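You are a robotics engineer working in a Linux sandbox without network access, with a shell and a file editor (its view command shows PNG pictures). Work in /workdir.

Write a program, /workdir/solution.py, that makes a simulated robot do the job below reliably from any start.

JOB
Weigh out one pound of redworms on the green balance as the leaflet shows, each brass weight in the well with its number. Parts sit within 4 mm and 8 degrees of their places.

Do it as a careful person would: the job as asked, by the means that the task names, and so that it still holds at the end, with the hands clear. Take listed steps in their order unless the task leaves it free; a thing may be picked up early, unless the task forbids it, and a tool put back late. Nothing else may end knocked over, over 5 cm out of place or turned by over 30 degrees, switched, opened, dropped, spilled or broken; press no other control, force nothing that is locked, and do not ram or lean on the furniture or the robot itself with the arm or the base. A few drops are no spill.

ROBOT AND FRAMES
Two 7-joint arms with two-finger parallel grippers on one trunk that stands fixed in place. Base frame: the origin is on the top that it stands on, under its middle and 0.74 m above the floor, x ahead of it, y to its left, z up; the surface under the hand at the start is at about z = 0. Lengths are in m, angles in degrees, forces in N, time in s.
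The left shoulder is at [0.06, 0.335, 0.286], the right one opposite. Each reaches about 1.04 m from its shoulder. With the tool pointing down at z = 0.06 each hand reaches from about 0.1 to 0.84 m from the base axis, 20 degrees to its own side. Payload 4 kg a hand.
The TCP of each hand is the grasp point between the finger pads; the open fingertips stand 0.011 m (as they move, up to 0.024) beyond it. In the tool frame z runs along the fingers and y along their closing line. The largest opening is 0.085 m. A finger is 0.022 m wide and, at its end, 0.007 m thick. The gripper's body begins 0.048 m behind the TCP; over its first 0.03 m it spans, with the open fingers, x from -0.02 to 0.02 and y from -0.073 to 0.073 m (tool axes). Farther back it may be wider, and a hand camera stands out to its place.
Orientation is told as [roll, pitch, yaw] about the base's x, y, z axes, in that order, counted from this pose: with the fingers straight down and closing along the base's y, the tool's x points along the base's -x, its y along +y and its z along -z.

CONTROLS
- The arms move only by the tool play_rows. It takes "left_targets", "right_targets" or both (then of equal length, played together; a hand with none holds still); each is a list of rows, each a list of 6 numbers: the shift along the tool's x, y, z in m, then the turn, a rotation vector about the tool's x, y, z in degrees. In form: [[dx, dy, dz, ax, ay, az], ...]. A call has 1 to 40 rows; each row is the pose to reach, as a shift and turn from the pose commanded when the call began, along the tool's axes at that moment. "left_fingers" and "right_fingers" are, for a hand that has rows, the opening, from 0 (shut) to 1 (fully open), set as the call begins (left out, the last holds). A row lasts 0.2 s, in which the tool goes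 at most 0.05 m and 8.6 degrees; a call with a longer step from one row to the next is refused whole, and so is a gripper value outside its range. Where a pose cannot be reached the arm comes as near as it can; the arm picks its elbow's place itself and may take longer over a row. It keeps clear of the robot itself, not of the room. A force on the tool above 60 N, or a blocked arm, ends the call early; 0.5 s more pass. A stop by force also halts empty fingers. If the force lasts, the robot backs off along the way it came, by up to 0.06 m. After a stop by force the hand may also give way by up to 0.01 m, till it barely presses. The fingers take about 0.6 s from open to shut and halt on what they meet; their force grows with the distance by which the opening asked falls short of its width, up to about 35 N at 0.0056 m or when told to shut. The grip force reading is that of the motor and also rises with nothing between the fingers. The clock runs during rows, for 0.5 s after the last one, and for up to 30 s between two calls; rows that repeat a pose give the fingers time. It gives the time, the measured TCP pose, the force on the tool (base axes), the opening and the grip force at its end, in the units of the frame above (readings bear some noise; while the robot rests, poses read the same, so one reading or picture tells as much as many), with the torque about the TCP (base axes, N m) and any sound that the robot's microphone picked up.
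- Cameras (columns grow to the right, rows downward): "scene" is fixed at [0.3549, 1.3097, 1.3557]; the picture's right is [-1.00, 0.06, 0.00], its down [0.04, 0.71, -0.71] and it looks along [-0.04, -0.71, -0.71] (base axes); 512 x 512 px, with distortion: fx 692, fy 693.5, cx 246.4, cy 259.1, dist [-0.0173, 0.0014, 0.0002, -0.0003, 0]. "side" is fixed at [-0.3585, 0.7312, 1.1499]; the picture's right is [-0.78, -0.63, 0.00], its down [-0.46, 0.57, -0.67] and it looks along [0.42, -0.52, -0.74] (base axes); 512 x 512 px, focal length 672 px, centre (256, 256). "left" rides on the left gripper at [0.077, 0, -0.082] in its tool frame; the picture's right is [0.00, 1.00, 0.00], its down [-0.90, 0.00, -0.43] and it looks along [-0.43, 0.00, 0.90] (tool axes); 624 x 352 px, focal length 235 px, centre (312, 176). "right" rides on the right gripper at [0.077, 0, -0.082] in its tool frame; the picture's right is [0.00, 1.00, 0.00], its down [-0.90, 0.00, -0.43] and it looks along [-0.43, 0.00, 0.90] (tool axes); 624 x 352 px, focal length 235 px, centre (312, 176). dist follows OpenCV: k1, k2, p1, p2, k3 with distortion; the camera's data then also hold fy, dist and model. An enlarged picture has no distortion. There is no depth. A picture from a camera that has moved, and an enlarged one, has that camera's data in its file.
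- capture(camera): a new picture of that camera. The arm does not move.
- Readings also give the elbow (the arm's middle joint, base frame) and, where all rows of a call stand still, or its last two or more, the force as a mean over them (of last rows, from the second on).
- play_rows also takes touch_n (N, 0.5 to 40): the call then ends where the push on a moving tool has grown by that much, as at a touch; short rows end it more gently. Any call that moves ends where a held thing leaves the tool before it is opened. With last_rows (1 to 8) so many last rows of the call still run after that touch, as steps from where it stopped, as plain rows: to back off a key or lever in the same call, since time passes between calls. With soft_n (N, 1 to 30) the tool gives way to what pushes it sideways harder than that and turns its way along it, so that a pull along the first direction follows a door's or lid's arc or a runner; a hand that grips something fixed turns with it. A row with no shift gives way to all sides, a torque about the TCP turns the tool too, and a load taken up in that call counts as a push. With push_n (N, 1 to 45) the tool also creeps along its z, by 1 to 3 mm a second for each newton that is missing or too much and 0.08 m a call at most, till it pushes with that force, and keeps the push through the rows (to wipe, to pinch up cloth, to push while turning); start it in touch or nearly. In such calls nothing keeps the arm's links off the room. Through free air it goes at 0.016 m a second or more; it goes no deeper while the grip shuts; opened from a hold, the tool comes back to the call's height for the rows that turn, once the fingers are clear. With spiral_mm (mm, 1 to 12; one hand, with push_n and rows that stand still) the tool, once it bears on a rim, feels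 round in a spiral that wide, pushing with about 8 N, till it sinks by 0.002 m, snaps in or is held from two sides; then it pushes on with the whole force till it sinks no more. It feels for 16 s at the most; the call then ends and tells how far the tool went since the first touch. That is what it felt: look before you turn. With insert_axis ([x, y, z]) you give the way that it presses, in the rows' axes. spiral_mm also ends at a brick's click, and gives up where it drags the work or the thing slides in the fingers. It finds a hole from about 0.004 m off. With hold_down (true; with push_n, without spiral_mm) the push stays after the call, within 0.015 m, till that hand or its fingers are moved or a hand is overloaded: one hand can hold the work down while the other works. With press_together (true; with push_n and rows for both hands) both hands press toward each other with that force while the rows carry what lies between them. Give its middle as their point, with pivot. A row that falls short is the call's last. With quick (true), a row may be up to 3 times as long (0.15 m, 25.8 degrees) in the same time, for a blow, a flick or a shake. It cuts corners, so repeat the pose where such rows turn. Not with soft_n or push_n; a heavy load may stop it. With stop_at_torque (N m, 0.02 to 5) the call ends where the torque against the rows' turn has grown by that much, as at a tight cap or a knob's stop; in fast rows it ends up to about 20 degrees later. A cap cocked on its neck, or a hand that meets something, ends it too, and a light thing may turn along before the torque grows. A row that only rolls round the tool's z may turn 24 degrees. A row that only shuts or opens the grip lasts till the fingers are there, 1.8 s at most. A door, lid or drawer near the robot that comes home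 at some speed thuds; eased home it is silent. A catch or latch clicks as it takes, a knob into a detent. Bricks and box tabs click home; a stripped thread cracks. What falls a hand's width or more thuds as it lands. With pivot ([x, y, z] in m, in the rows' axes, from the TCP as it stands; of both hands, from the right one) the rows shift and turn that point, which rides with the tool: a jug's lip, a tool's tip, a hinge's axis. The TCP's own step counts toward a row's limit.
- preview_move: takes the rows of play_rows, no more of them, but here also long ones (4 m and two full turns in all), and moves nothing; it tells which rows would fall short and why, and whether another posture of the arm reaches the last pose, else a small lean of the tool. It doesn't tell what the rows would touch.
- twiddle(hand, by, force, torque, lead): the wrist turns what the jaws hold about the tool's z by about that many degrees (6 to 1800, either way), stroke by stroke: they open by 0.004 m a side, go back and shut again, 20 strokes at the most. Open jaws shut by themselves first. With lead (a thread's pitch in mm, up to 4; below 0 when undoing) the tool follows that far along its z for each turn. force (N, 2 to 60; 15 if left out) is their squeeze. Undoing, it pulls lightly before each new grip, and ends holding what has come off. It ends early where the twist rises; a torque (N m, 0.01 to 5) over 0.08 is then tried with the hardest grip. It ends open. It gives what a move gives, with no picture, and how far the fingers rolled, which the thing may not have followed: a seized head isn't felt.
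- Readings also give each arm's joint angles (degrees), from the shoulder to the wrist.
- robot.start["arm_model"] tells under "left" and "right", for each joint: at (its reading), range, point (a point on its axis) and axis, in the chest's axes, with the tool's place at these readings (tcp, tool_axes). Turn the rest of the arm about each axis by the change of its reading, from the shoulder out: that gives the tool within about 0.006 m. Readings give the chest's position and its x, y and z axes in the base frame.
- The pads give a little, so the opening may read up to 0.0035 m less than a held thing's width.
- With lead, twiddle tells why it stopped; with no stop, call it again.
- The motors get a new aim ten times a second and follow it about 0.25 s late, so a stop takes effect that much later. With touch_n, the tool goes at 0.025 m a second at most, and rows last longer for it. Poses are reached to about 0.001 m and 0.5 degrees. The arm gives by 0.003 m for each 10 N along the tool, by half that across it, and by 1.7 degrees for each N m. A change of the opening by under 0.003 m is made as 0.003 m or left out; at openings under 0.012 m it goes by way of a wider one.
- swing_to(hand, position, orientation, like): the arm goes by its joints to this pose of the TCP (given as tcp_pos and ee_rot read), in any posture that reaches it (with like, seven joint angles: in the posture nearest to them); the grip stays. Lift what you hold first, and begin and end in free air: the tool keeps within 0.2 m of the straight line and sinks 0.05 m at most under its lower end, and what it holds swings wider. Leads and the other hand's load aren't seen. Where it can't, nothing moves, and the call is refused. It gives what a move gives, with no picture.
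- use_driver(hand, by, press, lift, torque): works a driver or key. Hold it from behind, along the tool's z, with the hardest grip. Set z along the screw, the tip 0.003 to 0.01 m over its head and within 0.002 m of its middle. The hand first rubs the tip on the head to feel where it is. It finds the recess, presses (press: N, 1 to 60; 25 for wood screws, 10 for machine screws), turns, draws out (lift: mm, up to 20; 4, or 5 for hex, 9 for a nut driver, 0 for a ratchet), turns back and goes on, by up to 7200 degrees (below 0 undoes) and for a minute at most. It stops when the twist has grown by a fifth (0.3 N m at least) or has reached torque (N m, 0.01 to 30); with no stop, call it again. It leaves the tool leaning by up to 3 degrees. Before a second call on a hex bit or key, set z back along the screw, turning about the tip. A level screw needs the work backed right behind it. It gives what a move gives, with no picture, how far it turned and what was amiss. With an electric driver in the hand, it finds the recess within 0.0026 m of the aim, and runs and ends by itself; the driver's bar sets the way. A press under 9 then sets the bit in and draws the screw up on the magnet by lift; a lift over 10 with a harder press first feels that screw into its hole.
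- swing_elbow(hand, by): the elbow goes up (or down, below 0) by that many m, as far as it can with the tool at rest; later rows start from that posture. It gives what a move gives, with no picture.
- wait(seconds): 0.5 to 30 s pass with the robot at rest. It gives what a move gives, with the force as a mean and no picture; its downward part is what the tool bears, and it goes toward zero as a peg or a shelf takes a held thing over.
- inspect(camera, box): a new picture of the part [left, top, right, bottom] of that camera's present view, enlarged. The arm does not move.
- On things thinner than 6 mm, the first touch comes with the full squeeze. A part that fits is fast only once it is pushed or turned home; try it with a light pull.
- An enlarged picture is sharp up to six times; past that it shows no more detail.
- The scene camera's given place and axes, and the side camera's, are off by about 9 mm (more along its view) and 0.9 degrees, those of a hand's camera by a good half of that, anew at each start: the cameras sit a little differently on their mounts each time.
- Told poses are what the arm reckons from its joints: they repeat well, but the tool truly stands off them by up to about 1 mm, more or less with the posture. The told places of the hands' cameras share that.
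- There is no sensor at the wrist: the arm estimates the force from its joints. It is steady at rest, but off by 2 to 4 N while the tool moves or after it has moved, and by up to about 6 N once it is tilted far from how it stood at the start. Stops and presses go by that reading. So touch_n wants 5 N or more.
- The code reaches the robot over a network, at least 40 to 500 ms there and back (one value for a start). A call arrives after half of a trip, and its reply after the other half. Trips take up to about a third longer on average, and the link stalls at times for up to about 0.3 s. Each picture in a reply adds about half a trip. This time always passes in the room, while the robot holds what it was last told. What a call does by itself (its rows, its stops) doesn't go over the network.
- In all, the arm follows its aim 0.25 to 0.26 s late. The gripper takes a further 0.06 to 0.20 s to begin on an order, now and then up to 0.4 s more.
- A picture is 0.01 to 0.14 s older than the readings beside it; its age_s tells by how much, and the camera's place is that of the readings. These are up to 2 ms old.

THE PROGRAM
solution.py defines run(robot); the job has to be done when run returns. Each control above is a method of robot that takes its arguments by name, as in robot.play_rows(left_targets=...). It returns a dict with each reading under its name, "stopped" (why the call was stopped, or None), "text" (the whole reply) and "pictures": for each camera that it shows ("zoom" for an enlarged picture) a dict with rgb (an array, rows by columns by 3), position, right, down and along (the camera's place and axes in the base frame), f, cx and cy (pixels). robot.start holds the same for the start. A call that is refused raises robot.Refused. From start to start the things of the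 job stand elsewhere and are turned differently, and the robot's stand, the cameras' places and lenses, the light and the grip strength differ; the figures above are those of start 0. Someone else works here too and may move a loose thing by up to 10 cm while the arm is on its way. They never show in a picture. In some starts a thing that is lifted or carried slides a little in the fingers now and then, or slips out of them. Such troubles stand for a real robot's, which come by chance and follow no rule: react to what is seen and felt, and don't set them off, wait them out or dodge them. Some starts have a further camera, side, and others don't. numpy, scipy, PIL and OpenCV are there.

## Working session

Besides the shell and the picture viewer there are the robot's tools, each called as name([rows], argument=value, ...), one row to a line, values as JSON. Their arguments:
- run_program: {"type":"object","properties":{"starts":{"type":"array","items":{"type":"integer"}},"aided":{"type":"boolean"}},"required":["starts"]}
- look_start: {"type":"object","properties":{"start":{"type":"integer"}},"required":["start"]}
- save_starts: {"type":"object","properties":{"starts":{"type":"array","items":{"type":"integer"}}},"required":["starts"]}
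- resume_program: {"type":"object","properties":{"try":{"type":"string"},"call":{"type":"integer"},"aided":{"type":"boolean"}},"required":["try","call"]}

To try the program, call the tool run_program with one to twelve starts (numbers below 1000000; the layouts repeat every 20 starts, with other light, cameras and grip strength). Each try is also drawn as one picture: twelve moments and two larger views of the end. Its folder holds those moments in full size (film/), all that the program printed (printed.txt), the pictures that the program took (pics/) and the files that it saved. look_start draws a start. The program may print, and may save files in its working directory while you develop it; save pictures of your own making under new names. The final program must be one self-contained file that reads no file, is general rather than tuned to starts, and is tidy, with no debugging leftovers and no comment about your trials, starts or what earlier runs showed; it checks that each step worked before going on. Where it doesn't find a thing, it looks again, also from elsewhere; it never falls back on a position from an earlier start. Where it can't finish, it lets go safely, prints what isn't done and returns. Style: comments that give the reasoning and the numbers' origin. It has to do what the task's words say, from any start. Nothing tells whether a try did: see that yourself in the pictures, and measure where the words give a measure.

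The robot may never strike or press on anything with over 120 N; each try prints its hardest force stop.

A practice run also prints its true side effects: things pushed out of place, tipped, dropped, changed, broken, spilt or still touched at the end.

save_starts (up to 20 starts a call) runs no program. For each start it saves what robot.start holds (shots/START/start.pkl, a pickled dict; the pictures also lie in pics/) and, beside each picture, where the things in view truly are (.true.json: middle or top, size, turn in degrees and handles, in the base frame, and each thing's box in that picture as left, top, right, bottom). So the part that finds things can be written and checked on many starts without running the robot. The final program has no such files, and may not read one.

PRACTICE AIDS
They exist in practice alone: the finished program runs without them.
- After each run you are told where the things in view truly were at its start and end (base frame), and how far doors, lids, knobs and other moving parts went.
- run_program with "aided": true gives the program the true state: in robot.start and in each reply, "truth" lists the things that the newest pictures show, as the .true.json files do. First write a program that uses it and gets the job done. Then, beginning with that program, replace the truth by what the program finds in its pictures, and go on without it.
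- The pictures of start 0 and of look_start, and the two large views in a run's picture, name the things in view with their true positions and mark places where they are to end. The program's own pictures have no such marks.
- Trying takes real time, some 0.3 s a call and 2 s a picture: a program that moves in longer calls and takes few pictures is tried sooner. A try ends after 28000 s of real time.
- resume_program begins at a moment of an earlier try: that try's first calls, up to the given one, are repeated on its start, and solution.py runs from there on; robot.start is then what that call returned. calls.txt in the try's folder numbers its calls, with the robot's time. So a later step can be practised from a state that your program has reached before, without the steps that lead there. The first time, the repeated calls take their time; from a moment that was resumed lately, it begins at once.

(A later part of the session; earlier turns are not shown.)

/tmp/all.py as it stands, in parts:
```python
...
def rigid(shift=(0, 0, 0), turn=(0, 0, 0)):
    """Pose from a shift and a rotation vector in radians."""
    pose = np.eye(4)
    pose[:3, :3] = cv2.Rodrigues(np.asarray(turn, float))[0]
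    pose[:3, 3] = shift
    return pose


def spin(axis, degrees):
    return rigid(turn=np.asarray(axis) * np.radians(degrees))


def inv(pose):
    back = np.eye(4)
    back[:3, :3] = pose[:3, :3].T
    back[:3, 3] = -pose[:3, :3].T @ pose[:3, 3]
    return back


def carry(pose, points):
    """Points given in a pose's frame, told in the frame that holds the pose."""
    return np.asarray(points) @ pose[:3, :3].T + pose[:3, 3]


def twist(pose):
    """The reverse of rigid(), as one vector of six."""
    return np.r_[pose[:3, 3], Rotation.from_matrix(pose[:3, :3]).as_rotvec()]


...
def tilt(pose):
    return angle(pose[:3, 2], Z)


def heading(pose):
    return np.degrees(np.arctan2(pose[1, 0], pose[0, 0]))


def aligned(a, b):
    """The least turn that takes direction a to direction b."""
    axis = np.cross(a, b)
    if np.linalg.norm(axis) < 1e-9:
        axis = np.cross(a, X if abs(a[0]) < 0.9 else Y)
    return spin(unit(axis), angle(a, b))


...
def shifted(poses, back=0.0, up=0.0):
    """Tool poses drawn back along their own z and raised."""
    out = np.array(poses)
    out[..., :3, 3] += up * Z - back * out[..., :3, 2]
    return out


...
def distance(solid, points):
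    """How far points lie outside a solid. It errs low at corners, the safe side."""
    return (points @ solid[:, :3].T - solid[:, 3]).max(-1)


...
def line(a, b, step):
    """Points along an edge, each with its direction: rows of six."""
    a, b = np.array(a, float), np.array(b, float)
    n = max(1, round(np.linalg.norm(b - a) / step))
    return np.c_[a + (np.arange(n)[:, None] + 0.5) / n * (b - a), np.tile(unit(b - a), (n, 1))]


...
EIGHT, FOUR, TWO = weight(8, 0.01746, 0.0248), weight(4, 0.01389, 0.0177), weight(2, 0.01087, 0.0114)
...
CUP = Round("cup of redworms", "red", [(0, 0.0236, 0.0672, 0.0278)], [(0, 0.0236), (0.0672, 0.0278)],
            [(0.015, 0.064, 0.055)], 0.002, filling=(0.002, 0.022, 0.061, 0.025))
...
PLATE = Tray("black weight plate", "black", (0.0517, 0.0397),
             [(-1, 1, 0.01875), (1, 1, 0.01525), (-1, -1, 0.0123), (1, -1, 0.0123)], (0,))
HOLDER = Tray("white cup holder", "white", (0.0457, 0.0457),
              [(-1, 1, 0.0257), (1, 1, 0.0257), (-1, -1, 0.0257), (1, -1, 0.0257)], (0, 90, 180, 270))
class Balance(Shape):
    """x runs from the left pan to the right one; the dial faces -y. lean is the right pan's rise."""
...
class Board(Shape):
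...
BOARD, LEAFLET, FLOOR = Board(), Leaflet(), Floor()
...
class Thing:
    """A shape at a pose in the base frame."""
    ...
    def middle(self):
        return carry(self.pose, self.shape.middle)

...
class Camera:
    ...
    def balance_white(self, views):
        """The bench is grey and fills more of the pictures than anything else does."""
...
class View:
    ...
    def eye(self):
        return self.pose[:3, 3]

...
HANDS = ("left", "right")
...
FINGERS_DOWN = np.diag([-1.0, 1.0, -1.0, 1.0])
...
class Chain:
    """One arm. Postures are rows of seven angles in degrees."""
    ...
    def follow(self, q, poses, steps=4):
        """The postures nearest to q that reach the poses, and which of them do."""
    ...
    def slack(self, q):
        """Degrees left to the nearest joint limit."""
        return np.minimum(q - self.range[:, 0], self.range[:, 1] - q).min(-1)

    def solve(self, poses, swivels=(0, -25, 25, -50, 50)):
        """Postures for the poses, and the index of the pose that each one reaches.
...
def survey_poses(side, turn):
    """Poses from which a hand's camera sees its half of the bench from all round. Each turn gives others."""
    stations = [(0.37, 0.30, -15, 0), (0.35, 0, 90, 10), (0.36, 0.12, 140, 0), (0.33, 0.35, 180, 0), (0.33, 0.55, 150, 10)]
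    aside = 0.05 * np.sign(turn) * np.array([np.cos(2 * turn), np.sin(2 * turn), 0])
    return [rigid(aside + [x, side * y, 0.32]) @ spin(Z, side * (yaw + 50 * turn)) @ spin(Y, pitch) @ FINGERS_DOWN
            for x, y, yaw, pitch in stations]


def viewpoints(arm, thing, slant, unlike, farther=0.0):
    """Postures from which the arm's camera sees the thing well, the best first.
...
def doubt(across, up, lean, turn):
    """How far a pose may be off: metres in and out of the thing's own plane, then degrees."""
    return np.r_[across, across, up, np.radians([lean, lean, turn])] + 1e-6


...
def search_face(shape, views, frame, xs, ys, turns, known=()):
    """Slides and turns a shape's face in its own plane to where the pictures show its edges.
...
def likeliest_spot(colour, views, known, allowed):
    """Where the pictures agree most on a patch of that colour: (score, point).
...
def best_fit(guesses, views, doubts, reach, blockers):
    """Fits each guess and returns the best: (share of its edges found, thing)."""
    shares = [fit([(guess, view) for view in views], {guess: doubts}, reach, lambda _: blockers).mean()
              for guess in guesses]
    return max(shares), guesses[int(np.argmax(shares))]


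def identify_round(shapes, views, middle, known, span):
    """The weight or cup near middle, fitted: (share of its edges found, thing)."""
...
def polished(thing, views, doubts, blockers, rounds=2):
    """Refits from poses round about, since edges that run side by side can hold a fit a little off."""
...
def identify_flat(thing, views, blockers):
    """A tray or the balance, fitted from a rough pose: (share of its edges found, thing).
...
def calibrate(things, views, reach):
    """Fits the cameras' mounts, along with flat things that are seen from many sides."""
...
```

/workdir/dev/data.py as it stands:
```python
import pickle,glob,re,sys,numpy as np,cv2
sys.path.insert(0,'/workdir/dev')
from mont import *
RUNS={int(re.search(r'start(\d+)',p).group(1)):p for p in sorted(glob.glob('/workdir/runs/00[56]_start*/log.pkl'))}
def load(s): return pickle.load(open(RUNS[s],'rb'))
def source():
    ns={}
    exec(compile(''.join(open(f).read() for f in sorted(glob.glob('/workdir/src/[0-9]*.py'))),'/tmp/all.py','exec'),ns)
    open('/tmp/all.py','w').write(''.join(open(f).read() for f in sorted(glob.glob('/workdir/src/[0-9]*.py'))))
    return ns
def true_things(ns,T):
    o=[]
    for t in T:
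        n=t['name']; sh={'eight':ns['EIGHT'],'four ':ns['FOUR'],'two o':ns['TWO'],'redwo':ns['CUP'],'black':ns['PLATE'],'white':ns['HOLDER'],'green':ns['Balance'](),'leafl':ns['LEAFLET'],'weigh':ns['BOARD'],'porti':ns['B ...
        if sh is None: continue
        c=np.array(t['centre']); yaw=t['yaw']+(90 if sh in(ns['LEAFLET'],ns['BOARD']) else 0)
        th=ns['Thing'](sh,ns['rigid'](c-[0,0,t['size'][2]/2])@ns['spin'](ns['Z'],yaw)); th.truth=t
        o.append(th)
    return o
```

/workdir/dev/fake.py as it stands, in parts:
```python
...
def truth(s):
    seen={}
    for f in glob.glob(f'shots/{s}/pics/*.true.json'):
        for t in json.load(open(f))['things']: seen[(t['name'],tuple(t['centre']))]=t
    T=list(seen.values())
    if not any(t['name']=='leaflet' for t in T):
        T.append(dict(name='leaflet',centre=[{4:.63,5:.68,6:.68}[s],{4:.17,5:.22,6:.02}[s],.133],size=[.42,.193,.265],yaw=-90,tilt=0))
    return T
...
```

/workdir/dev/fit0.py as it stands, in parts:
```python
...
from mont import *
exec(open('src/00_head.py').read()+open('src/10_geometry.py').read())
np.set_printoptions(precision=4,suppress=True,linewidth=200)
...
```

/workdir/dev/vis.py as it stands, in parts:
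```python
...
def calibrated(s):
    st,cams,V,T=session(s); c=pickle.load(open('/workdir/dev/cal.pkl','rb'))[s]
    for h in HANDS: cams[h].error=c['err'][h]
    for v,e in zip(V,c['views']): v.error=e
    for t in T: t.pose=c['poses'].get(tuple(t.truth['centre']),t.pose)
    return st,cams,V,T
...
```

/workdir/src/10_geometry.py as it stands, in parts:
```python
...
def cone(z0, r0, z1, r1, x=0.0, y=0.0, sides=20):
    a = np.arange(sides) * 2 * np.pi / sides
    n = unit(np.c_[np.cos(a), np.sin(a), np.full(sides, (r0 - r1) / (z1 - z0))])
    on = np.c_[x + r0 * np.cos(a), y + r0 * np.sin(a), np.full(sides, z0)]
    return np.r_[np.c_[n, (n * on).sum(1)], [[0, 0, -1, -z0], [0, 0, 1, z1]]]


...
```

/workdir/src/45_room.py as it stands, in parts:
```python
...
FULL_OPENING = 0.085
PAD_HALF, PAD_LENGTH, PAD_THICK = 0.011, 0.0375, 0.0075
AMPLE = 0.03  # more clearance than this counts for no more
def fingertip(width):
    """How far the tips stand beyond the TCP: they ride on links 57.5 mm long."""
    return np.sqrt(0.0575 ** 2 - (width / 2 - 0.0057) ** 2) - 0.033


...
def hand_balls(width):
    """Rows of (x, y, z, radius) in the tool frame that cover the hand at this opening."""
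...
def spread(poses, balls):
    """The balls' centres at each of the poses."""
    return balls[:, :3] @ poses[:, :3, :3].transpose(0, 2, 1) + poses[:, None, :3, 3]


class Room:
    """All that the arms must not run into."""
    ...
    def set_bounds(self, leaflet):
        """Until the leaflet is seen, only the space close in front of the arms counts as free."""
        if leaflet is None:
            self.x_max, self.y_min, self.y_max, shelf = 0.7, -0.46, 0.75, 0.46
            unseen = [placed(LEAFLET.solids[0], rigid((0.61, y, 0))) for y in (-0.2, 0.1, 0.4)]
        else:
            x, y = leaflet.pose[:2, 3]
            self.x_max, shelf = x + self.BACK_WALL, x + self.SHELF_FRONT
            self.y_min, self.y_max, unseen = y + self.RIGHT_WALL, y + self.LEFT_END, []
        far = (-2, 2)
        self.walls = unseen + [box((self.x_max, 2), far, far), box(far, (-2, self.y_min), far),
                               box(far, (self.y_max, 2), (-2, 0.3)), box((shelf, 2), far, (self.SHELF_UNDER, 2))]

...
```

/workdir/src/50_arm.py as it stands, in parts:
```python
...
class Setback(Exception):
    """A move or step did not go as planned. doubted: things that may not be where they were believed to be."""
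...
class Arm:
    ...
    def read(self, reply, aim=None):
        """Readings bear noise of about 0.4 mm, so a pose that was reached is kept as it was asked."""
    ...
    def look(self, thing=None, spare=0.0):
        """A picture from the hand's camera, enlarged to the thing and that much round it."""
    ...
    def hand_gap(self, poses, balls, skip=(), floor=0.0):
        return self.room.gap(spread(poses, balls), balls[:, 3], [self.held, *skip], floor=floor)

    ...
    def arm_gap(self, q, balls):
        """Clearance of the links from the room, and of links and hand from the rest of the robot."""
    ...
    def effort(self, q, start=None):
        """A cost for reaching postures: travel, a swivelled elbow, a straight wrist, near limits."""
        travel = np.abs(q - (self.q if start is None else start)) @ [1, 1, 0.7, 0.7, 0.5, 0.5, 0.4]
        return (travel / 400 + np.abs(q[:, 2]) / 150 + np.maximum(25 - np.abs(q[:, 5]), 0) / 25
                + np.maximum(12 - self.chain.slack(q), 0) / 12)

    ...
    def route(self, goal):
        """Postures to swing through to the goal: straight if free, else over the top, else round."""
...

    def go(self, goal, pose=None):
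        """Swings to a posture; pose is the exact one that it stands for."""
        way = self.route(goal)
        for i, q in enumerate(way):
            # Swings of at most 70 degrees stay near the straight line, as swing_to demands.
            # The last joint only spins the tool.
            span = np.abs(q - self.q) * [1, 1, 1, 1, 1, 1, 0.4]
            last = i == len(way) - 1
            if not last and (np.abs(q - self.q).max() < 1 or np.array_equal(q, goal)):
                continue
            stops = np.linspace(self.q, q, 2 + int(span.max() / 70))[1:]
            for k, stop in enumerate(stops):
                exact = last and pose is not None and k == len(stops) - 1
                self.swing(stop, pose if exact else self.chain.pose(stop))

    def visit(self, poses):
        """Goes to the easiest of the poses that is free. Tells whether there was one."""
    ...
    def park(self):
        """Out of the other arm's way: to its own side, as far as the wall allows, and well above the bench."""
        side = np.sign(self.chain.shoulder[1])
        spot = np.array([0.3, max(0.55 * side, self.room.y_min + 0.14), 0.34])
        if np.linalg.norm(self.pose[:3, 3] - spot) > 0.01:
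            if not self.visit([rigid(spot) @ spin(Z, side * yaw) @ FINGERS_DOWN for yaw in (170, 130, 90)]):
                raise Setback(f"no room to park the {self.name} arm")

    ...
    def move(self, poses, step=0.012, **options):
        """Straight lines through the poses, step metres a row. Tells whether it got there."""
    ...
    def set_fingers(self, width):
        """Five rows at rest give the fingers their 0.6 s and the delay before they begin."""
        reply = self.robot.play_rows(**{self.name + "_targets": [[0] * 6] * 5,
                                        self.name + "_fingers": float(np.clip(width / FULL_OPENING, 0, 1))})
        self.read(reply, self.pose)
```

```bash
cd /workdir && cat > src/70_scene.py <<'E'
# ----------------------------------------------------------------------------
# What is on the bench
# ----------------------------------------------------------------------------
# Where a shape belongs: on which other, and where in that one's frame.
Place = namedtuple("Place", "shape carrier x y")
# The leaflet's steps 2 to 5; in step 1 the balance only stands there.
STEPS = [[Place(PLATE, BALANCE, -Balance.ARM, 0)],
         [Place(HOLDER, BALANCE, Balance.ARM, 0)],
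         [Place(shape, PLATE, x, y) for shape, (x, y, _) in zip((EIGHT, FOUR, TWO, TWO), PLATE.wells)],
         [Place(CUP, HOLDER, x, y) for x, y, _ in HOLDER.wells]]
PLACES = [place for step in STEPS for place in step]
WANTED = {BALANCE: 1, HOLDER: 1, PLATE: 1, CUP: 4, EIGHT: 1, FOUR: 1, TWO: 2}
# A shape that is truly there shows 0.65 to 0.95 of its edges; chance matches give up to 0.4.
FOUND = 0.48


class Scene:
    """The things that have been found, and the looking that keeps them up to date."""

    def __init__(self, robot):
        chains = {hand: Chain(robot.start, hand) for hand in HANDS}
        self.room = Room([chain.shoulder for chain in chains.values()])
        self.arms = left, right = [Arm(robot, hand, chains[hand], self.room) for hand in HANDS]
        left.other, right.other = right, left
        self.things, self.floor = self.room.things, []

    # -- what is known --------------------------------------------------------
    def all(self, shape):
        return [thing for thing in self.things if thing.shape.name == shape.name]

    def missing(self):
        return [shape for shape, count in WANTED.items() if len(self.all(shape)) < count]

    def seat(self, place):
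        carrier, = self.all(place.carrier)
        return carrier.pose @ carrier.shape.seat(place.x, place.y)

    def sits(self, thing, place):
        """Within the job's 4 mm and 8 degrees. A pan may have moved up or down since it was seen."""
        if thing.shape is not place.shape or not self.all(place.carrier):
            return False
        off = inv(self.seat(place)) @ thing.pose
        turn = min(abs((heading(off) - t + 180) % 360 - 180) for t in thing.shape.turns)
        if thing.shape.round:
            return np.hypot(*off[:2, 3]) < 0.0035 and abs(off[2, 3]) < 0.0035 and tilt(off) < 4.5
        # On the pan's rim a tray would stand 8 mm high, or lean by 4 degrees.
        return np.hypot(*off[:2, 3]) < 0.0035 and thing.pose[2, 3] < Balance.RIM - 0.003 and tilt(off) < 2 and turn < 4

    def filled(self, place):
        return any(self.sits(thing, place) for thing in self.things)

    def loose(self, shape):
        return [thing for thing in self.all(shape) if not any(self.sits(thing, place) for place in PLACES)]

    def riders(self, carrier):
        """What sits on the carrier, and on that."""
        first = [thing for thing in self.things for place in PLACES
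                 if place.carrier.name == carrier.shape.name and self.sits(thing, place)]
        return first + [rider for thing in first for rider in self.riders(thing)]

    def forget(self, thing):
        if thing in self.things:
            for gone in [thing] + self.riders(thing):
                self.things.remove(gone)

    def settle(self, thing):
        """A thing within a few millimetres of the bench or a board rests on it."""
        if thing.shape.round and tilt(thing.pose) < 3:
            thing.pose = thing.pose @ aligned(Z, thing.pose[2, :3])
        under = [solid for board in self.all(BOARD) for solid in board.solids]
        gap = min([thing.shell[:, 2].min()] + [distance(solid, thing.shell).min() for solid in under])
        if abs(gap) < 0.004:
            thing.pose = rigid(-gap * Z) @ thing.pose

    # -- taking pictures ------------------------------------------------------
    def nearest_arms(self, thing):
        return sorted(self.arms, key=lambda arm: np.linalg.norm(arm.chain.shoulder - thing.middle))

    def survey(self, turn):
        views = []
        for arm in self.arms:
            arm.other.park()
            for pose in survey_poses(np.sign(arm.chain.shoulder[1]), turn):
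                if arm.visit([pose]):
                    views.append(arm.look())
        return views

    def close_views(self, thing, slants, spare, earlier=(), arms=None, farther=0.0):
        """Enlarged pictures of a thing from different sides, one for each slant, as far as they can be had."""
        views = []
        for arm in arms or self.nearest_arms(thing):
            for slant in slants[len(views):]:
                arm.other.park()
                for q in viewpoints(arm, thing, slant, [view.pose for view in [*earlier, *views]], farther):
                    if arm.reaches(q):
                        arm.go(q)
                        views.append(arm.look(thing, spare))
                        break
        return views

    def refit(self, thing, views, doubts):
        """Brings a thing's pose up to date. Tells whether it was found where it was expected."""
        shapes = (BALANCE, *TIPPED) if isinstance(thing.shape, Balance) else (thing.shape,)
        blockers, riders = self.room.blockers([thing]), self.riders(thing)
        _, best = best_fit([Thing(shape, thing.pose) for shape in shapes], views, doubts, 0.003, blockers)
        share, best = polished(best, views, doubts, blockers, 1)
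        if share >= FOUND:
            for rider in riders:
                rider.pose = best.pose @ inv(thing.pose) @ rider.pose
            thing.shape, thing.pose = best.shape, best.pose
        return share >= FOUND

    # -- finding things -------------------------------------------------------
    def first_look(self):
        """Finds the room's bounds and the things in it, and learns how the cameras sit."""
        views = []
        for turn in range(3):
            views += self.survey(turn)
            for arm in self.arms:
                arm.camera.balance_white([view for view in views if view.camera is arm.camera])
            # The leaflet stands at the back of the bench and faces the robot.
            score, pose = max((search_face(LEAFLET, views, rigid(x * X), (0, 0), (-0.3, 0.4), [0])
                               for x in np.arange(0.54, 0.8, 0.012)), key=lambda pair: pair[0])
            leaflet = Thing(LEAFLET, pose)
            self.things[:] = [leaflet]
            balance = self.rough(BALANCE, views) if score > 0.14 else None
            if balance:
                break
        else:
            raise Setback("the leaflet and the balance were not found")
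        self.room.set_bounds(leaflet)
        self.floor = [Thing(FLOOR, leaflet.pose)]
        self.things.append(balance)
        for _ in range(2):
            score, pose = search_face(BOARD, views, np.eye(4), (0.2, 0.55), self.room.span, range(-30, 31, 2), self.things)
            if score > 0.17:
                self.things.append(Thing(BOARD, pose))
        calibrate(self.things[1:], views, 0.012)
        self.room.travel = 0.078
        close = [view for arm in self.arms[::-1] for view in self.close_views(balance, (35, 35, 15), 0.015, arms=[arm])]
        calibrate(self.things[1:], views + close, 0.005)
        self.things.remove(balance)
        self.accept(*identify_flat(balance, close, []))
        for shape in (HOLDER, PLATE):
            close += self.find_flat(shape, views)
        calibrate(self.things[1:], views + close, 0.003)
        for thing in self.all(HOLDER) + self.all(PLATE):
            self.settle(thing)
        self.find_missing(views)

    def accept(self, share, thing):
        if share >= FOUND:
            self.settle(thing)
            self.things.append(thing)
        return share >= FOUND

    def rough(self, shape, views):
        """Where the pictures suggest that the balance or a tray is, if anywhere."""
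        if shape is BALANCE:
            heights, turns, xs = [0], range(0, 360, 4), (0.1, 0.6)
        else:  # on a board or the bench, or already in a pan
            heights, turns, xs = [0.007, Balance.FLOOR], range(0, 90, 5), (0.03, 0.68)
        known = [thing for thing in self.things if thing.shape is LEAFLET or isinstance(thing.shape, Tray)]
        score, pose = max((search_face(shape, views, rigid(z * Z), xs, self.room.span, turns,
                                       known + (self.all(BALANCE) if z < 0.05 else [])) for z in heights),
                          key=lambda pair: pair[0])
        return Thing(shape, pose) if score > 0.18 else None

    def find_flat(self, shape, views):
        """Looks closely at the likeliest place of the balance or a tray. Returns the pictures that show it."""
        guess = self.rough(shape, views)
        close = self.close_views(guess, (35, 30), 0.025) if guess else []
        return close if close and self.accept(*identify_flat(guess, close, self.room.blockers())) else []

    def find_round(self, colour, views):
        """Looks closely at patches of the colour that nothing known explains, until no such thing is missing."""
        shapes, barren = [shape for shape in WANTED if shape.colour == colour], []

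        def allowed(points):
            good = (np.abs(points[:, 1] - np.mean(self.room.span)) < 0.7) & (points[:, 0] < self.room.x_max)
            for point in barren:
                good &= np.linalg.norm(points[:, :2] - point[:2], axis=1) > 0.025
            return good

        for _ in range(8):
            if not set(shapes) & set(self.missing()):
                return
            known = self.things + self.floor
            score, point = likeliest_spot(colour, views, known, allowed)
            if score < 0.12:
                return
            # The patch gives the thing's middle to about 2 cm. A doubtful fit earns one more picture.
            guess, close = Thing(shapes[0], rigid(point - shapes[0].middle)), []
            share, span = 0, 0.01 + 0.45 * guess.shape.radius
            for slants in ((35, 35), (25,)):
                close += self.close_views(guess, slants, span + 0.008, close) if share < 0.65 else []
                if share < 0.65 and len(close) > 1:
                    share, thing = identify_round(shapes, close, point, known, span)
            if share >= FOUND and len(self.all(thing.shape)) == WANTED[thing.shape]:
                for moved in self.loose(thing.shape):  # one too many: an earlier one must have been moved
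                    self.forget(moved)
            if share < FOUND or not self.accept(share, thing):
                barren.append(point)

    def find_missing(self, views):
        for shape in (BALANCE, HOLDER, PLATE):
            if shape in self.missing():
                self.find_flat(shape, views)
        for colour in ("red", "brass"):
            self.find_round(colour, views)

    def search(self, last_seen):
        """Looks for what is missing: round where it was last seen, then all over the bench, from two sets of poses."""
        for thing in last_seen:
            if self.missing():
                below = Thing(thing.shape, rigid(thing.middle * [1, 1, 0]))
                self.find_missing(self.close_views(below, (30, 30, 15), 1.0, farther=0.08))
        for turn in range(2):
            if self.missing():
                self.find_missing(self.survey(turn))


E
cat > src/75_plan.py <<'E'
# ----------------------------------------------------------------------------
# Choosing how to take a thing and how to set it down
# ----------------------------------------------------------------------------
BACK = 0.07    # the hand comes and goes this far along its own z
RISE = 0.015   # a thing first goes straight up by this much: past a well's rim or a board's edge
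HOVER = 0.08   # and comes straight down from this high: above the cups that are already there
TIGHT = 0.001  # the least clearance that is planned with
SPARE = (0.014, 0.007)  # how much wider than the thing the fingers open: at ease, or in a tight spot

# pose: the tool's, in the thing's frame. width: that of the thing between the pads.
Hold = namedtuple("Hold", "cost pose width")
# goal: the thing's pose when set down. q: the posture above it. final: that is its place, not a stop on the way.
Stow = namedtuple("Stow", "cost goal q final")
Plan = namedtuple("Plan", "cost arm thing place hold opening q stow")


def crowding(gap):
    """A cost for little clearance. From 8 mm on there is none."""
    return np.where(gap < TIGHT, np.inf, 2 * (1 - np.minimum(gap, 0.008) / 0.008) ** 2)


def lean_of(poses):
    """Degrees by which the fingers point away from straight down."""
    return np.degrees(np.arccos(np.clip(-poses[..., 2, 2], -1, 1)))


@lru_cache(maxsize=None)
def holds(shape):
    """Ways to pinch a shape across its axis, up to a spin about that axis.

    The pads touch a round stretch along a line; the longer it is, the less the thing can swivel.
    """
    best = {}
    leans = range(-75, 76, 15) if shape.round else (-30, -15, 0, 15, 30)
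    for (low, high, width), lean in product(shape.grips, leans):
        tip, axis = fingertip(width), np.linspace(low, high, 60)[:, None] * Z
        balls = hand_balls(round(width + 0.006, 3))
        # The axis crosses the pad's middle line at this height on the thing, this far behind the tips.
        for height, depth in product(np.linspace(low - 0.005, high, 8 + int((high - low) / 0.004)),
                                     (-0.003, 0, 0.003, 0.006, 0.01, 0.015, 0.02) if lean else (0,)):
            pose = rigid(height * Z) @ spin(Y, lean) @ FINGERS_DOWN @ rigid((depth - tip) * Z)
            x, _, z = carry(inv(pose), axis).T
            length = (high - low) * np.mean((abs(x) < PAD_HALF - 0.0015) & (z < tip - 0.002) & (z > tip - 0.034))
            corners = carry(pose, [(-PAD_HALF, 0, tip), (PAD_HALF, 0, tip)])
            cost = 1.5 * max(0, 1 - length / min(high - low, 0.024)) + 0.6 * (lean / 45) ** 2
            cost += 10 * (shape.shell[:, 2].max() - corners[:, 2].min())  # all else equal, no deeper than needed
            # Of holds that reach equally far round the thing and down it, the best will do.
            key = (low, lean, round(corners[:, 0].min() / 0.002), round(corners[:, 0].max() / 0.002),
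                   round(corners[:, 2].min() / 0.004))
            if length < 0.004 or (key in best and best[key].cost <= cost):
                continue
            # The fingers must pass the rest of the thing, if possible even when they go 2 or 4 mm too deep.
            centres = spread(np.array([shifted(pose, back) for back in (-0.004, -0.002, 0, 0.01, 0.02, 0.04)]), balls)
            gaps = np.min([distance(solid, centres) - balls[:, 3] for solid in shape.solids], (0, 2))
            if gaps[2:].min() > 0.0015:
                best[key] = Hold(cost + 0.4 * np.sum(gaps[:2] <= 0.0015), pose, width)
    return sorted(best.values(), key=lambda hold: hold.cost)


def stances(arm, poses, sweeps, away, skip):
    """For each tool pose, a cost and the posture from which the arm comes to it.

    sweeps: (opening, back, up) for each stage at which the hand must be clear. away: (back, up)
    of the poses that the arm must reach as well; the posture is that of the first of them.
    """
    gap, costs, postures = np.full(len(poses), AMPLE), np.full(len(poses), np.inf), np.zeros((len(poses), 7))
    for width, back, up in sweeps:
        live = np.flatnonzero(gap >= TIGHT)
        if len(live):
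            gap[live] = np.minimum(gap[live], arm.hand_gap(shifted(poses[live], back, up), hand_balls(round(width, 3)), skip))
    live = np.flatnonzero(gap >= TIGHT)
    q, index = arm.chain.solve(poses[live]) if len(live) else (None, live)
    if len(index):
        index = live[index]
        cost = crowding(gap[index]) + 0.5 * (lean_of(poses[index]) / 45) ** 2
        room = np.full(len(q), AMPLE)
        for back, up in [(0, 0), *away[::-1]]:
            ready, reached = arm.chain.follow(q, shifted(poses[index], back, up))
            cost[~reached | (arm.chain.slack(ready) < 2)] = np.inf
            room = np.minimum(room, arm.arm_gap(ready, hand_balls(0.04)))
        cost += crowding(room / 3) + 0.5 * (arm.effort(q) + arm.effort(ready, q))
        for i in np.argsort(-cost):
            costs[index[i]], postures[index[i]] = cost[i], ready[i]
    return costs, postures


def load_gap(room, thing, poses, skip):
    """The clearance of a thing at each of the poses from all but the things to skip and the bench."""
    points = spread(poses, np.c_[thing.shape.shell])
    return room.gap(points, np.zeros(points.shape[1]), [thing, *skip], floor=-1)


def free_spots(scene, arm, thing):
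    """Flat, open places within the arm's easy reach, on a board or on the bare bench."""
    points = np.array([(x, y, 0) for x in np.arange(0.2, 0.56, 0.02) for y in np.arange(*scene.room.span, 0.02)])
    reach = np.linalg.norm((points - arm.chain.shoulder)[:, :2], axis=1)
    good = (reach > 0.27) & (reach < 0.6) & (points[:, 1] > scene.room.y_min + 0.15)
    for board in scene.all(BOARD):
        outside = (np.abs(carry(inv(board.pose), points)[:, :2]) - Board.HALF).max(1)
        good &= np.abs(outside) > thing.shape.radius + 0.01
        points[outside < 0, 2] = Board.THICK
    shells = [other.shell for other in scene.things if other is not thing and other.shape is not BOARD]
    clear = np.min([np.linalg.norm(points[:, None, :2] - shell[:, :2], axis=2).min(1) for shell in shells], 0)
    merit = np.minimum(clear - thing.shape.radius, 0.09) - 0.1 * np.linalg.norm(points - thing.middle, axis=1)
    merit[~good | (clear < thing.shape.radius + 0.015)] = -np.inf
    spots = []
    while len(spots) < 2 and np.isfinite(merit.max()):
        spots.append(points[merit.argmax()])
        merit[np.linalg.norm(points - spots[-1], axis=1) < 0.08] = -np.inf
    return spots


def destinations(scene, arm, thing, place):
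    """(cost, poses, final): the thing's place; else upright at a free spot; else there as it lies."""
    found = []
    if place:
        seat = scene.seat(place)
        seat = seat @ aligned(Z, seat[2, :3])
        way = np.array([shifted(seat, 0, up) for up in np.linspace(0.01, HOVER, 5)])
        if load_gap(scene.room, thing, way, scene.all(place.carrier)).min() > 0:
            found.append((0, np.array([seat @ spin(Z, turn) for turn in thing.shape.turns]), True))
    spots = free_spots(scene, arm, thing)
    for cost, attitude in ((3, np.eye(4)), (6, rigid(-thing.pose[:3, 3]) @ thing.pose))[:1 + (tilt(thing.pose) > 45)]:
        shell = carry(attitude, thing.shape.shell)
        resting = rigid(-np.r_[shell.mean(0)[:2], shell[:, 2].min()]) @ attitude
        if spots:
            found.append((cost, np.array([rigid(spot) @ spin(Z, turn) @ resting
                                          for spot in spots for turn in range(0, 360, 30)]), False))
    return found


def best_stow(arm, thing, hold, ends, worst=np.inf):
    """The best way to set down a thing that is held like this, if one costs less than worst."""
    best = None
    sweeps = [(hold.width, 0, up) for up in (0, 0.012, 0.025, 0.045, HOVER)]
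    sweeps += [(hold.width + SPARE[1], back, 0) for back in (0, 0.02, 0.04, BACK)]
    for cost, goals, final in ends:
        if cost < worst and lean_of(goals @ hold.pose).min() < 76:
            costs, postures = stances(arm, goals @ hold.pose, sweeps, [(0, HOVER), (BACK, 0)], [thing])
            i = costs.argmin()
            if cost + costs[i] < worst:
                worst = cost + costs[i]
                best = Stow(worst, goals[i], postures[i], final)
    return best


def plan_move(scene, arm, thing, place):
    """The best way for this arm to bring the thing to its place or nearer to that, or None."""
    if thing.shape.round and tilt(thing.pose) > 3:  # so that one of the spins closes the fingers level
        thing.pose = thing.pose @ spin(Z, np.degrees(np.arctan2(thing.pose[2, 1], thing.pose[2, 0])))
    table, spins = holds(thing.shape), np.array([spin(Z, turn) for turn in range(0, 360, 15)])
    poses = np.array([thing.pose @ spins @ hold.pose for hold in table])
    ends, best = destinations(scene, arm, thing, place), None
    touching = min(0.001, load_gap(scene.room, thing, thing.pose[None], scene.all(BOARD))[0]) - 0.001
    least = np.array([hold.cost for hold in table]) + 0.5 * (lean_of(poses).min(1) / 45) ** 2
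    for row in np.argsort(least):
        hold, worst = table[row], best.cost if best else np.inf
        if least[row] + 0.7 > worst:  # what the postures cost at the very least, as a rule
            break
        grasps = poses[row][lean_of(poses[row]) < 76]
        if not len(grasps):
            continue
        lifted = np.min([load_gap(scene.room, thing, shifted(grasps, back, RISE) @ inv(grasps) @ thing.pose,
                                  scene.all(BOARD)) for back in (0, 0.02, 0.04, BACK)], 0)
        grasps, stows = grasps[lifted >= touching], {}
        for extra, spare in zip((0, 0.8), SPARE):
            sweeps = [(hold.width, 0, 0), *((hold.width + spare, back, 0) for back in (0, 0.01, 0.022, 0.04)),
                      (FULL_OPENING, BACK, 0), (hold.width, 0, RISE), (hold.width, 0.035, RISE)]
            costs, postures = stances(arm, grasps, sweeps, [(BACK, 0), (BACK, RISE)], [thing])
            costs += hold.cost + extra
            # A round thing may be set down with any spin, so how it was taken up does not matter to that.
            for i in np.argsort(costs)[:1 if thing.shape.round else None]:
                if costs[i] >= worst:
                    break
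                taken = hold._replace(pose=inv(thing.pose) @ grasps[i])
                stow = best_stow(arm, thing, taken, ends, worst - costs[i])
                if stow:
                    worst = costs[i] + stow.cost
                    best = Plan(worst, arm, thing, place, taken, hold.width + spare, postures[i], stow)
            if len(grasps) == 0 or costs.min() < hold.cost + 1.3:
                break
    return best


def choose(scene, places):
    """The plan to carry out next. Wells nearest the dial go first, while there is room round them."""
    dial = carry(scene.all(BALANCE)[0].pose, 0.012 * Y)
    places = sorted((place for place in places if scene.all(place.carrier)),
                    key=lambda place: np.linalg.norm((scene.seat(place)[:3, 3] - dial)[:2]))
    jobs = [(thing, place) for shape in dict.fromkeys(place.shape for place in places)
            for place in [next(place for place in places if place.shape is shape)] for thing in scene.loose(shape)]
    # What lies on the balance is in the way, so it goes first; what stands near an arm's foot goes last.
    jobs.sort(key=lambda job: -min(np.linalg.norm((job[0].middle - arm.chain.shoulder)[:2]) for arm in scene.arms)
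              - (job[0].middle[2] > 0.08))
    best = None
    for rank in (0, 1):
        for thing, place in jobs:
            arm = scene.nearest_arms(thing)[rank]
            arm.other.park()
            plan = plan_move(scene, arm, thing, place)
            if plan and (not best or plan.cost + 1.5 * rank < best.cost):
                best = plan._replace(cost=plan.cost + 1.5 * rank)
            if best and best.cost < 3:
                return best
        if best and best.cost < 8:
            return best
    return best


E
cat > src/80_handle.py <<'E'
# ----------------------------------------------------------------------------
# Taking and setting down
# ----------------------------------------------------------------------------
TOUCH = 7  # newtons; the estimate is off by up to 4 while the tool moves


def gauge(scene, arm):
    """Measures how the held thing sits in the fingers, which may have pushed it or let it slide."""
    thing = arm.held
    view = arm.look(thing, 0.012)
    thing.pose = view.tool @ arm.grip
    if not scene.refit(thing, [view], doubt(0.002, 0.003, 4, 3)):
        # It can only have slid in the pads' plane or swivelled about the closing line.
        view = arm.look(thing, 0.03)
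        guesses = [Thing(thing.shape, view.tool @ rigid((x, 0, z)) @ spin(Y, turn) @ arm.grip)
                   for x, z, turn in product((-0.005, 0, 0.005), (0, 0.005, 0.01), (-30, -15, 0, 15, 30))]
        thing.pose = best_fit(guesses, [view], doubt(0.004, 0.004, 10, 8), 0.003, [])[1].pose
        if not scene.refit(thing, [view], doubt(0.002, 0.003, 4, 3)):
            thing.pose = arm.pose @ arm.grip
            raise Setback(f"the {thing.shape.name} is not as expected in the fingers", thing)
    arm.grip = inv(view.tool) @ thing.pose


def take(scene, plan):
    arm, thing, hold = plan.arm, plan.thing, plan.hold
    name = thing.shape.name
    arm.go(plan.q, shifted(thing.pose @ hold.pose, BACK))
    # A last look: the thing may have been moved, and each posture has its own small error.
    before = thing.middle
    if not scene.refit(thing, [arm.look(thing, 0.015)], doubt(0.003, 0.002, 1.5, 2)):
        raise Setback(f"the {name} is no longer where it was", thing)
    if np.linalg.norm(thing.middle - before) > 0.004:
        raise Setback(f"the {name} has shifted")
    grasp = thing.pose @ hold.pose @ arm.lag
    arm.set_fingers(plan.opening)
    if not arm.move([shifted(grasp, BACK - 0.01), grasp], touch_n=TOUCH):
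        raise Setback(f"the hand was stopped short of the {name}", thing)
    arm.set_fingers(0)
    if not -0.007 < arm.width - hold.width < 0.003:  # the pads give by up to 3.5 mm
        arm.set_fingers(plan.opening)
        raise Setback(f"the fingers did not close on the {name} as they should", thing)
    arm.held, arm.grip = thing, inv(hold.pose)
    if not arm.move([shifted(grasp, 0, RISE), shifted(grasp, BACK, RISE)], step=0.008):
        raise Setback(f"the {name} could not be lifted", thing)


def lower(scene, arm, place, goal):
    """Brings the held thing down into its place. The play is 1.5 mm, so it is measured on the way."""
    thing, carrier = arm.held, scene.all(place.carrier)[0]
    turn = spin(Z, heading(inv(scene.seat(place)) @ goal))

    def aim(height, aside=(0, 0)):
        seat = scene.seat(place)
        return rigid((*aside, height)) @ seat @ aligned(Z, seat[2, :3]) @ turn @ inv(arm.grip) @ arm.lag

    # The rim stands 8 mm above the seat. After a miss, the next tries feel round about.
    for aside in 0.0015 * np.array([(0, 0), (0, 0), (1, 0), (-0.5, 0.87), (-0.5, -0.87)]):
        if not arm.move([aim(0.014)], touch_n=TOUCH):
            raise Setback(f"something is in the way of the {thing.shape.name}", carrier)
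        gauge(scene, arm)
        if thing.shape.round:
            scene.refit(carrier, [arm.look(carrier, 0.005)], doubt(0.0007, 0.001, 0.2, 0.4))
        # It goes 1.5 mm past the seat, since the pan gives way.
        arm.move([aim(0.012, aside), aim(-0.0015, aside)], step=0.003, touch_n=TOUCH)
        gauge(scene, arm)
        off = inv(scene.seat(place)) @ thing.pose
        if off[2, 3] < 0.001 and tilt(off) < (4 if thing.shape.round else 2):
            return
        arm.move([shifted(arm.pose, 0, 0.012)], step=0.004)
    raise Setback(f"the {thing.shape.name} would not go into its place", carrier)


def release(arm, width):
    arm.held = None
    arm.set_fingers(max(width, arm.width) + SPARE[1])
    arm.move([shifted(arm.pose, BACK)], step=0.008)


def put(scene, arm, width, place, start=None):
    """Sets the held thing down: in its place if there is a way, else at a free spot."""
    thing = arm.held
    for _ in range(3):
        grip = arm.grip
        stow = best_stow(arm, thing, Hold(0, inv(grip), width), destinations(scene, arm, thing, place))
        if not stow:
            raise Setback(f"there is nowhere to set the {thing.shape.name} down", thing)
        arm.go(stow.q, shifted(stow.goal @ inv(grip), 0, HOVER))
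        gauge(scene, arm)
        slid = twist(inv(grip) @ arm.grip)
        if np.linalg.norm(slid[:3]) < 0.003 and np.linalg.norm(slid[3:]) < np.radians(6):
            break
    if stow.final:
        lower(scene, arm, place, stow.goal)
    else:
        down = stow.goal @ inv(arm.grip) @ arm.lag
        arm.move([shifted(down, 0, HOVER - 0.01), shifted(down, 0, -0.002)], touch_n=TOUCH)
    release(arm, width)
    return stow.final


def carry_out(scene, plan):
    arm, thing, place = plan.arm, plan.thing, plan.place
    arm.other.park()
    carrier = scene.all(place.carrier)[0]
    if plan.stow.final:
        # The place is hidden once the thing is over it. So it is measured first, from the same posture.
        arm.go(plan.stow.q)
        doubts = doubt(0.002, 0.001, 0, 1) if place.carrier is BALANCE else doubt(0.002, 0.004, 0.3, 1.5)
        if not scene.refit(carrier, [arm.look(carrier, 0.01)], doubts):
            raise Setback(f"the {carrier.shape.name} is no longer where it was", carrier)
    take(scene, plan)
    gauge(scene, arm)
    final = put(scene, arm, plan.hold.width, place)
    arm.open()
    # The pan may have moved when the fingers let go.
    if final and place.carrier is not BALANCE:
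        before = carrier.pose
        scene.refit(carrier, [arm.look(carrier, 0.01)], doubt(0.001, 0.004, 0.3, 1))
    if not scene.refit(thing, [arm.look(thing, 0.015)], doubt(0.002, 0.004, 4, 2)):
        raise Setback(f"the {thing.shape.name} is not where it was set down", thing)
    if final and not scene.sits(thing, place):
        raise Setback(f"the {thing.shape.name} does not sit right")
    if not final:
        scene.settle(thing)


def let_go(scene, arm):
    """After a setback: sets down whatever is held, by feel, and takes the hand up into free air."""
    thing = arm.held
    if thing:
        arm.move([shifted(arm.pose, 0, max(0, HOVER + 0.02 - thing.shell[:, 2].min()) + 0.01)], step=0.008)
        stow = best_stow(arm, thing, Hold(0, inv(arm.grip), arm.width), destinations(scene, arm, thing, None))
        if stow:
            arm.go(stow.q, shifted(stow.goal @ inv(arm.grip), 0, HOVER))
        arm.move([shifted(arm.pose, 0, -thing.shell[:, 2].min() - 0.01)], touch_n=TOUCH)
        release(arm, arm.width)
    elif arm.gap(arm.q[None])[0] < Arm.TRANSIT:
        arm.move([shifted(arm.pose, BACK)], step=0.008)
    arm.open()
    return [thing] if thing else []


E
cat > src/90_job.py <<'E'
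# ----------------------------------------------------------------------------
# The job
# ----------------------------------------------------------------------------
def recover(scene, setback):
    """Frees the hands, drops what is in doubt from the record, and finds it again."""
    print(f"Setback: {setback}.")
    doubted = list(setback.doubted)
    for arm in scene.arms:
        try:
            doubted += let_go(scene, arm)
        except Setback as another:
            doubted += another.doubted
            if not arm.held:
                arm.open()
    for thing in doubted:
        scene.forget(thing)
    return list(dict.fromkeys(doubted))


def check(scene):
    """Looks at each tray from two sides and measures all that should sit on it."""
    for shape in (PLATE, HOLDER):
        tray = scene.all(shape)[0]
        riders, views = scene.riders(tray), scene.close_views(tray, (30, 30), 0.04)
        for thing in [tray] + riders if views else []:
            if not scene.refit(thing, views, doubt(0.002, 0.004 if thing is tray else 0.002, 2, 2)):
                raise Setback(f"the {thing.shape.name} is not where it was set down", thing)


def work(scene):
    """Fills the places step by step. Returns when all are filled and have been checked."""
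    last_seen, searched = [], False
    for _ in range(30):  # ten parts, and twice as many moves for stops on the way and setbacks
        try:
            if scene.missing() and not searched:
                scene.search(last_seen)
                searched = True
            steps = [[place for place in step if not scene.filled(place)] for step in STEPS]
            places = next(filter(None, steps), None)
            if not places:
                check(scene)
                if all(map(scene.filled, PLACES)):
                    return
                continue
            plan = choose(scene, places) if scene.all(BALANCE) else None
            if not plan:
                return
            carry_out(scene, plan)
        except Setback as setback:
            last_seen, searched = recover(scene, setback), False


def run(robot):
    scene = Scene(robot)
    try:
        scene.first_look()
        work(scene)
    except Setback as setback:
        recover(scene, setback)
    for arm in scene.arms:
        try:
            arm.park()
        except Setback as setback:
            print(f"Setback: {setback}.")
    undone = [place.shape.name for place in PLACES if not scene.filled(place)]
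    print("Not in place: " + ", ".join(undone) + "." if undone else "One pound of redworms is weighed out.")
E
python - <<'E'
def sub(path, a, b):
    s=open(path).read(); assert s.count(a)>=1,(path,a); open(path,'w').write(s.replace(a,b,1))
sub('src/45_room.py','''            self.x_max, self.y_min, self.y_max, shelf = 0.7, -0.46, 0.75, 0.46
''','''            self.x_max, self.y_min, self.y_max, shelf = 0.7, -0.46, 0.75, 0.46
            self.span = (-0.5, 0.6)
''')
sub('src/45_room.py','''y + self.LEFT_END, []
''','''y + self.LEFT_END, []
            self.span = (self.y_min, self.y_max)
''')
sub('src/50_arm.py','''    def go(self, goal, pose=None):''','''    def reaches(self, goal):
        try:
            return bool(self.route(goal))
        except Setback:
            return False

    def go(self, goal, pose=None):''')
open('src/50_arm.py','r').read()
s=open('src/50_arm.py').read().rstrip('\n')+'''

    def open(self):
        """Opens the fingers wide, out of the camera's view, after rising as far as that takes."""
        if self.width < FULL_OPENING - 0.005:
            for up in (0, 0.03, 0.06, 0.1):
                pose = shifted(self.pose, 0, up)
                if self.hand_gap(pose[None], hand_balls(FULL_OPENING))[0] > 0.005:
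                    break
            if up:
                self.move([pose])
            self.set_fingers(FULL_OPENING)


'''
open('src/50_arm.py','w').write(s)
E
cat > /tmp/t11.py <<'E'
import sys; sys.path.insert(0,'/workdir/dev')
from vis import *
import fake
for sh in (EIGHT,FOUR,TWO,CUP,PLATE):
    t=time.time(); H=holds(sh); print(sh.name,len(H),round(time.time()-t,1),[(round(h.cost,2),round(h.width*1e3),round(float(lean_of(h.pose))),round(carry(h.pose,fingertip(h.width)*Z)[2]*1e3)) for h in H[:7]])
E
python /tmp/t11.py
```

```text
8 oz weight 0 1.4 []
4 oz weight 0 1.5 []
2 oz weight 0 1.2 []
cup of redworms 765 0.6 [(np.float64(0.31), 55, 0, 38), (np.float64(0.32), 55, 0, 36), (np.float64(0.34), 55, 0, 33), (np.float64(0.37), 55, 0, 30), (np.float64(0.38), 55, 15, 39), (np.float64(0.38), 55, 15, 39), (np.float64(0.39), 55, 15, 38)]
black weight plate 163 0.3 [(np.float64(0.27), 14, 0, 35), (np.float64(0.3), 14, 0, 32), (np.float64(0.32), 14, 0, 30), (np.float64(0.34), 14, 15, 37), (np.float64(0.34), 14, 15, 37), (np.float64(0.35), 14, 15, 37), (np.float64(0.35), 14, 15, 37)]
```

```bash
cd /workdir && python - <<'E'
def sub(path, a, b):
    s=open(path).read(); assert s.count(a)>=1,(path,a); open(path,'w').write(s.replace(a,b,1))
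sub('src/10_geometry.py','''    return np.r_[np.c_[n, (n * on).sum(1)], [[0, 0, -1, -z0], [0, 0, 1, z1]]]
''','''    planes = np.r_[np.c_[n, (n * on).sum(1)], [[0, 0, -1, -z0], [0, 0, 1, z1]]]
    # A flat cone has a sharp rim, beside which distance() would err far low; an upright wall blunts it.
    wide = max(r0, r1)
    return np.r_[planes, cone(z0, wide, z1, wide, x, y, sides)] if abs(r0 - r1) > z1 - z0 else planes
''')
E
python /tmp/t11.py | sed 's/np.float64//g'
```

```text
8 oz weight 476 1.6 [((0.44), 35, 0, -2), ((0.47), 35, 0, -4), ((0.54), 35, 15, -2), ((0.54), 35, 15, -2), ((0.54), 35, 15, -2), ((0.54), 35, 15, -2), ((0.54), 35, 15, -2)]
4 oz weight 364 1.5 [((0.38), 28, 0, -2), ((0.46), 28, 0, 0), ((0.46), 28, 15, -1), ((0.46), 28, 15, -1), ((0.46), 28, 15, -1), ((0.46), 28, 15, -1), ((0.47), 28, 15, -2)]
2 oz weight 1 1.3 [((1.62), 22, 0, 3)]
cup of redworms 765 0.6 [((0.31), 55, 0, 38), ((0.32), 55, 0, 36), ((0.34), 55, 0, 33), ((0.37), 55, 0, 30), ((0.38), 55, 15, 39), ((0.38), 55, 15, 39), ((0.39), 55, 15, 38)]
black weight plate 163 0.3 [((0.27), 14, 0, 35), ((0.3), 14, 0, 32), ((0.32), 14, 0, 30), ((0.34), 14, 15, 37), ((0.34), 14, 15, 37), ((0.35), 14, 15, 37), ((0.35), 14, 15, 37)]
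```

```bash
cd /workdir && python - <<'E'
def sub(path, a, b):
    s=open(path).read(); assert s.count(a)>=1,(path,a); open(path,'w').write(s.replace(a,b,1))
sub('src/10_geometry.py','if abs(r0 - r1) > z1 - z0 else','if 2 * abs(r0 - r1) > z1 - z0 else')
sub('src/75_plan.py','''            cost += 10 * (shape.shell[:, 2].max() - corners[:, 2].min())  # all else equal, no deeper than needed
''','''            # No deeper than needed; and with tips that reach the foot, the thing cannot be stood up.
            cost += 10 * (shape.shell[:, 2].max() - corners[:, 2].min()) + 3 * (corners[:, 2].min() < TIGHT)
''')
E
python /tmp/t11.py | sed 's/np.float64//g'
cat > /tmp/t12.py <<'E'
# plans offline on the logged layouts, from fitted poses
import sys; sys.path.insert(0,'/workdir/dev')
from vis import *
class R:
    class Refused(Exception): pass
    def __init__(s,st): s.start=st; s.r=dict(st)
    def swing_to(s,hand,position,orientation,like):
        s.r=dict(s.r); s.r[hand+'_tcp_pos']=position; s.r[hand+'_ee_rot']=orientation; s.r[hand+'_joint angles']=like; return s.r
fits={**pickle.load(open('/workdir/dev/brass.pkl','rb')),**pickle.load(open('/workdir/dev/red.pkl','rb'))}
for s in map(int,sys.argv[1:]):
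    st,cams,V,T=calibrated(s); sc=Scene(R(st))
    for t in T: t.pose=fits.get((s,tuple(t.truth['centre'])),t.pose)
    sc.things[:]=T; sc.room.set_bounds(sc.all(LEAFLET)[0]); sc.room.travel=.078
    for t in T:
        if t.shape.grips: sc.settle(t)
    print('start',s)
    for it in range(16):
        places=next(filter(None,[[p for p in step if not sc.filled(p)] for step in STEPS]),None)
        if not places: break
        t0=time.time(); p=choose(sc,places)
        if not p: print('  NO PLAN',[(t.shape.name,t.middle,tilt(t.pose)) for pl in places for t in sc.loose(pl.shape)]); break
        t1=time.time(); a=p.arm; a.other.park(); g=p.thing.pose@p.hold.pose
        ok=a.reaches(p.q); a.go(p.q); a.held,a.grip=p.thing,inv(p.hold.pose); w=a.width; a.width=p.hold.width
        a.q=a.chain.follow([p.q],shifted(g,BACK,RISE)[None])[0][0]; way=a.route(p.stow.q); a.held=None; a.width=w
        print(f'  {a.name[0]} {p.thing.shape.name[:6]} at {p.thing.middle[:2]} tilt {tilt(p.thing.pose):3.0f} cost {p.cost:.1f} hold {p.hold.cost:.1f} w{p.hold.width*1e3:.0f}+{(p.opening-p.hold.width)*1e3:.0f} alpha {lean_of(p.hold.pose):.0f} lean {lean_of(g):.0f} stow {p.stow.cost:.1f} {p.stow.final} q {p.q.round()} t {t1-t0:.1f} {time.time()-t1:.1f}',flush=True)
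        p.thing.pose=p.stow.goal; a.go(p.stow.q)
E
export OMP_NUM_THREADS=1 OPENBLAS_NUM_THREADS=1; (python /tmp/t12.py 0 3 4 6 9 10 > /tmp/o1 2>&1 &) ; sleep 1; python /tmp/t12.py 11 12 14 16 17 18 > /tmp/o2 2>&1; sleep 8; cat /tmp/o1 /tmp/o2 | cut -d q -f1,2 | sed 's/q \[.*\]//'
```

```text
8 oz weight 529 1.7 [((0.11), 16, 0, 32), ((0.6), 16, 15, 32), ((0.6), 16, 15, 32), ((0.61), 16, 15, 32), ((0.61), 16, 15, 32), ((0.61), 16, 0, 35), ((0.63), 16, 15, 35)]
4 oz weight 431 1.5 [((0.16), 16, 0, 25), ((0.44), 16, 0, 27), ((0.54), 16, 15, 26), ((0.54), 16, 15, 26), ((0.56), 16, 15, 27), ((0.56), 16, 15, 27), ((0.6), 16, 15, 25)]
2 oz weight 351 1.4 [((0.12), 16, 0, 17), ((0.16), 16, 0, 19), ((0.2), 16, 15, 19), ((0.2), 16, 15, 19), ((0.26), 16, 15, 18), ((0.26), 16, 15, 18), ((0.28), 16, 15, 19)]
cup of redworms 765 0.6 [((0.31), 55, 0, 38), ((0.32), 55, 0, 36), ((0.34), 55, 0, 33), ((0.37), 55, 0, 30), ((0.38), 55, 15, 39), ((0.38), 55, 15, 39), ((0.39), 55, 15, 38)]
black weight plate 163 0.3 [((0.27), 14, 0, 35), ((0.3), 14, 0, 32), ((0.32), 14, 0, 30), ((0.34), 14, 15, 37), ((0.34), 14, 15, 37), ((0.35), 14, 15, 37), ((0.35), 14, 15, 37)]
start 0
Traceback (most recent call last):
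  File "/tmp/t12.py", line 20, in <module>
    t0=time.time(); p=choose(sc,places)
                      ~~~~~~^^^^^^^^^^^
  File "/tmp/all.py", line 1694, in choose
    plan = plan_move(scene, arm, thing, place)
  File "/tmp/all.py", line 1657, in plan_move
    lifted = np.min([load_gap(scene.room, thing, shifted(grasps, back, RISE) @ inv(grasps) @ thing.pose,
                                                                               ~~~^^^^^^^^
  File "/tmp/all.py", line 29, in inv
    back[:3, :3] = pose[:3, :3].T
    ~~~~^^^^^^^^
ValueError: could not broadcast input array from shape (4,3,3) into shape (3,3)
start 11
Traceback (most recent call last):
  File "/tmp/t12.py", line 20, in <module>
    t0=time.time(); p=choose(sc,places)
                      ~~~~~~^^^^^^^^^^^
  File "/tmp/all.py", line 1694, in choose
    plan = plan_move(scene, arm, thing, place)
  File "/tmp/all.py", line 1657, in plan_move
    lifted = np.min([load_gap(scene.room, thing, shifted(grasps, back, RISE) @ inv(grasps) @ thing.pose,
                                                                               ~~~^^^^^^^^
  File "/tmp/all.py", line 29, in inv
    back[:3, :3] = pose[:3, :3].T
    ~~~~^^^^^^^^
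ValueError: could not broadcast input array from shape (4,3,3) into shape (3,3)
```

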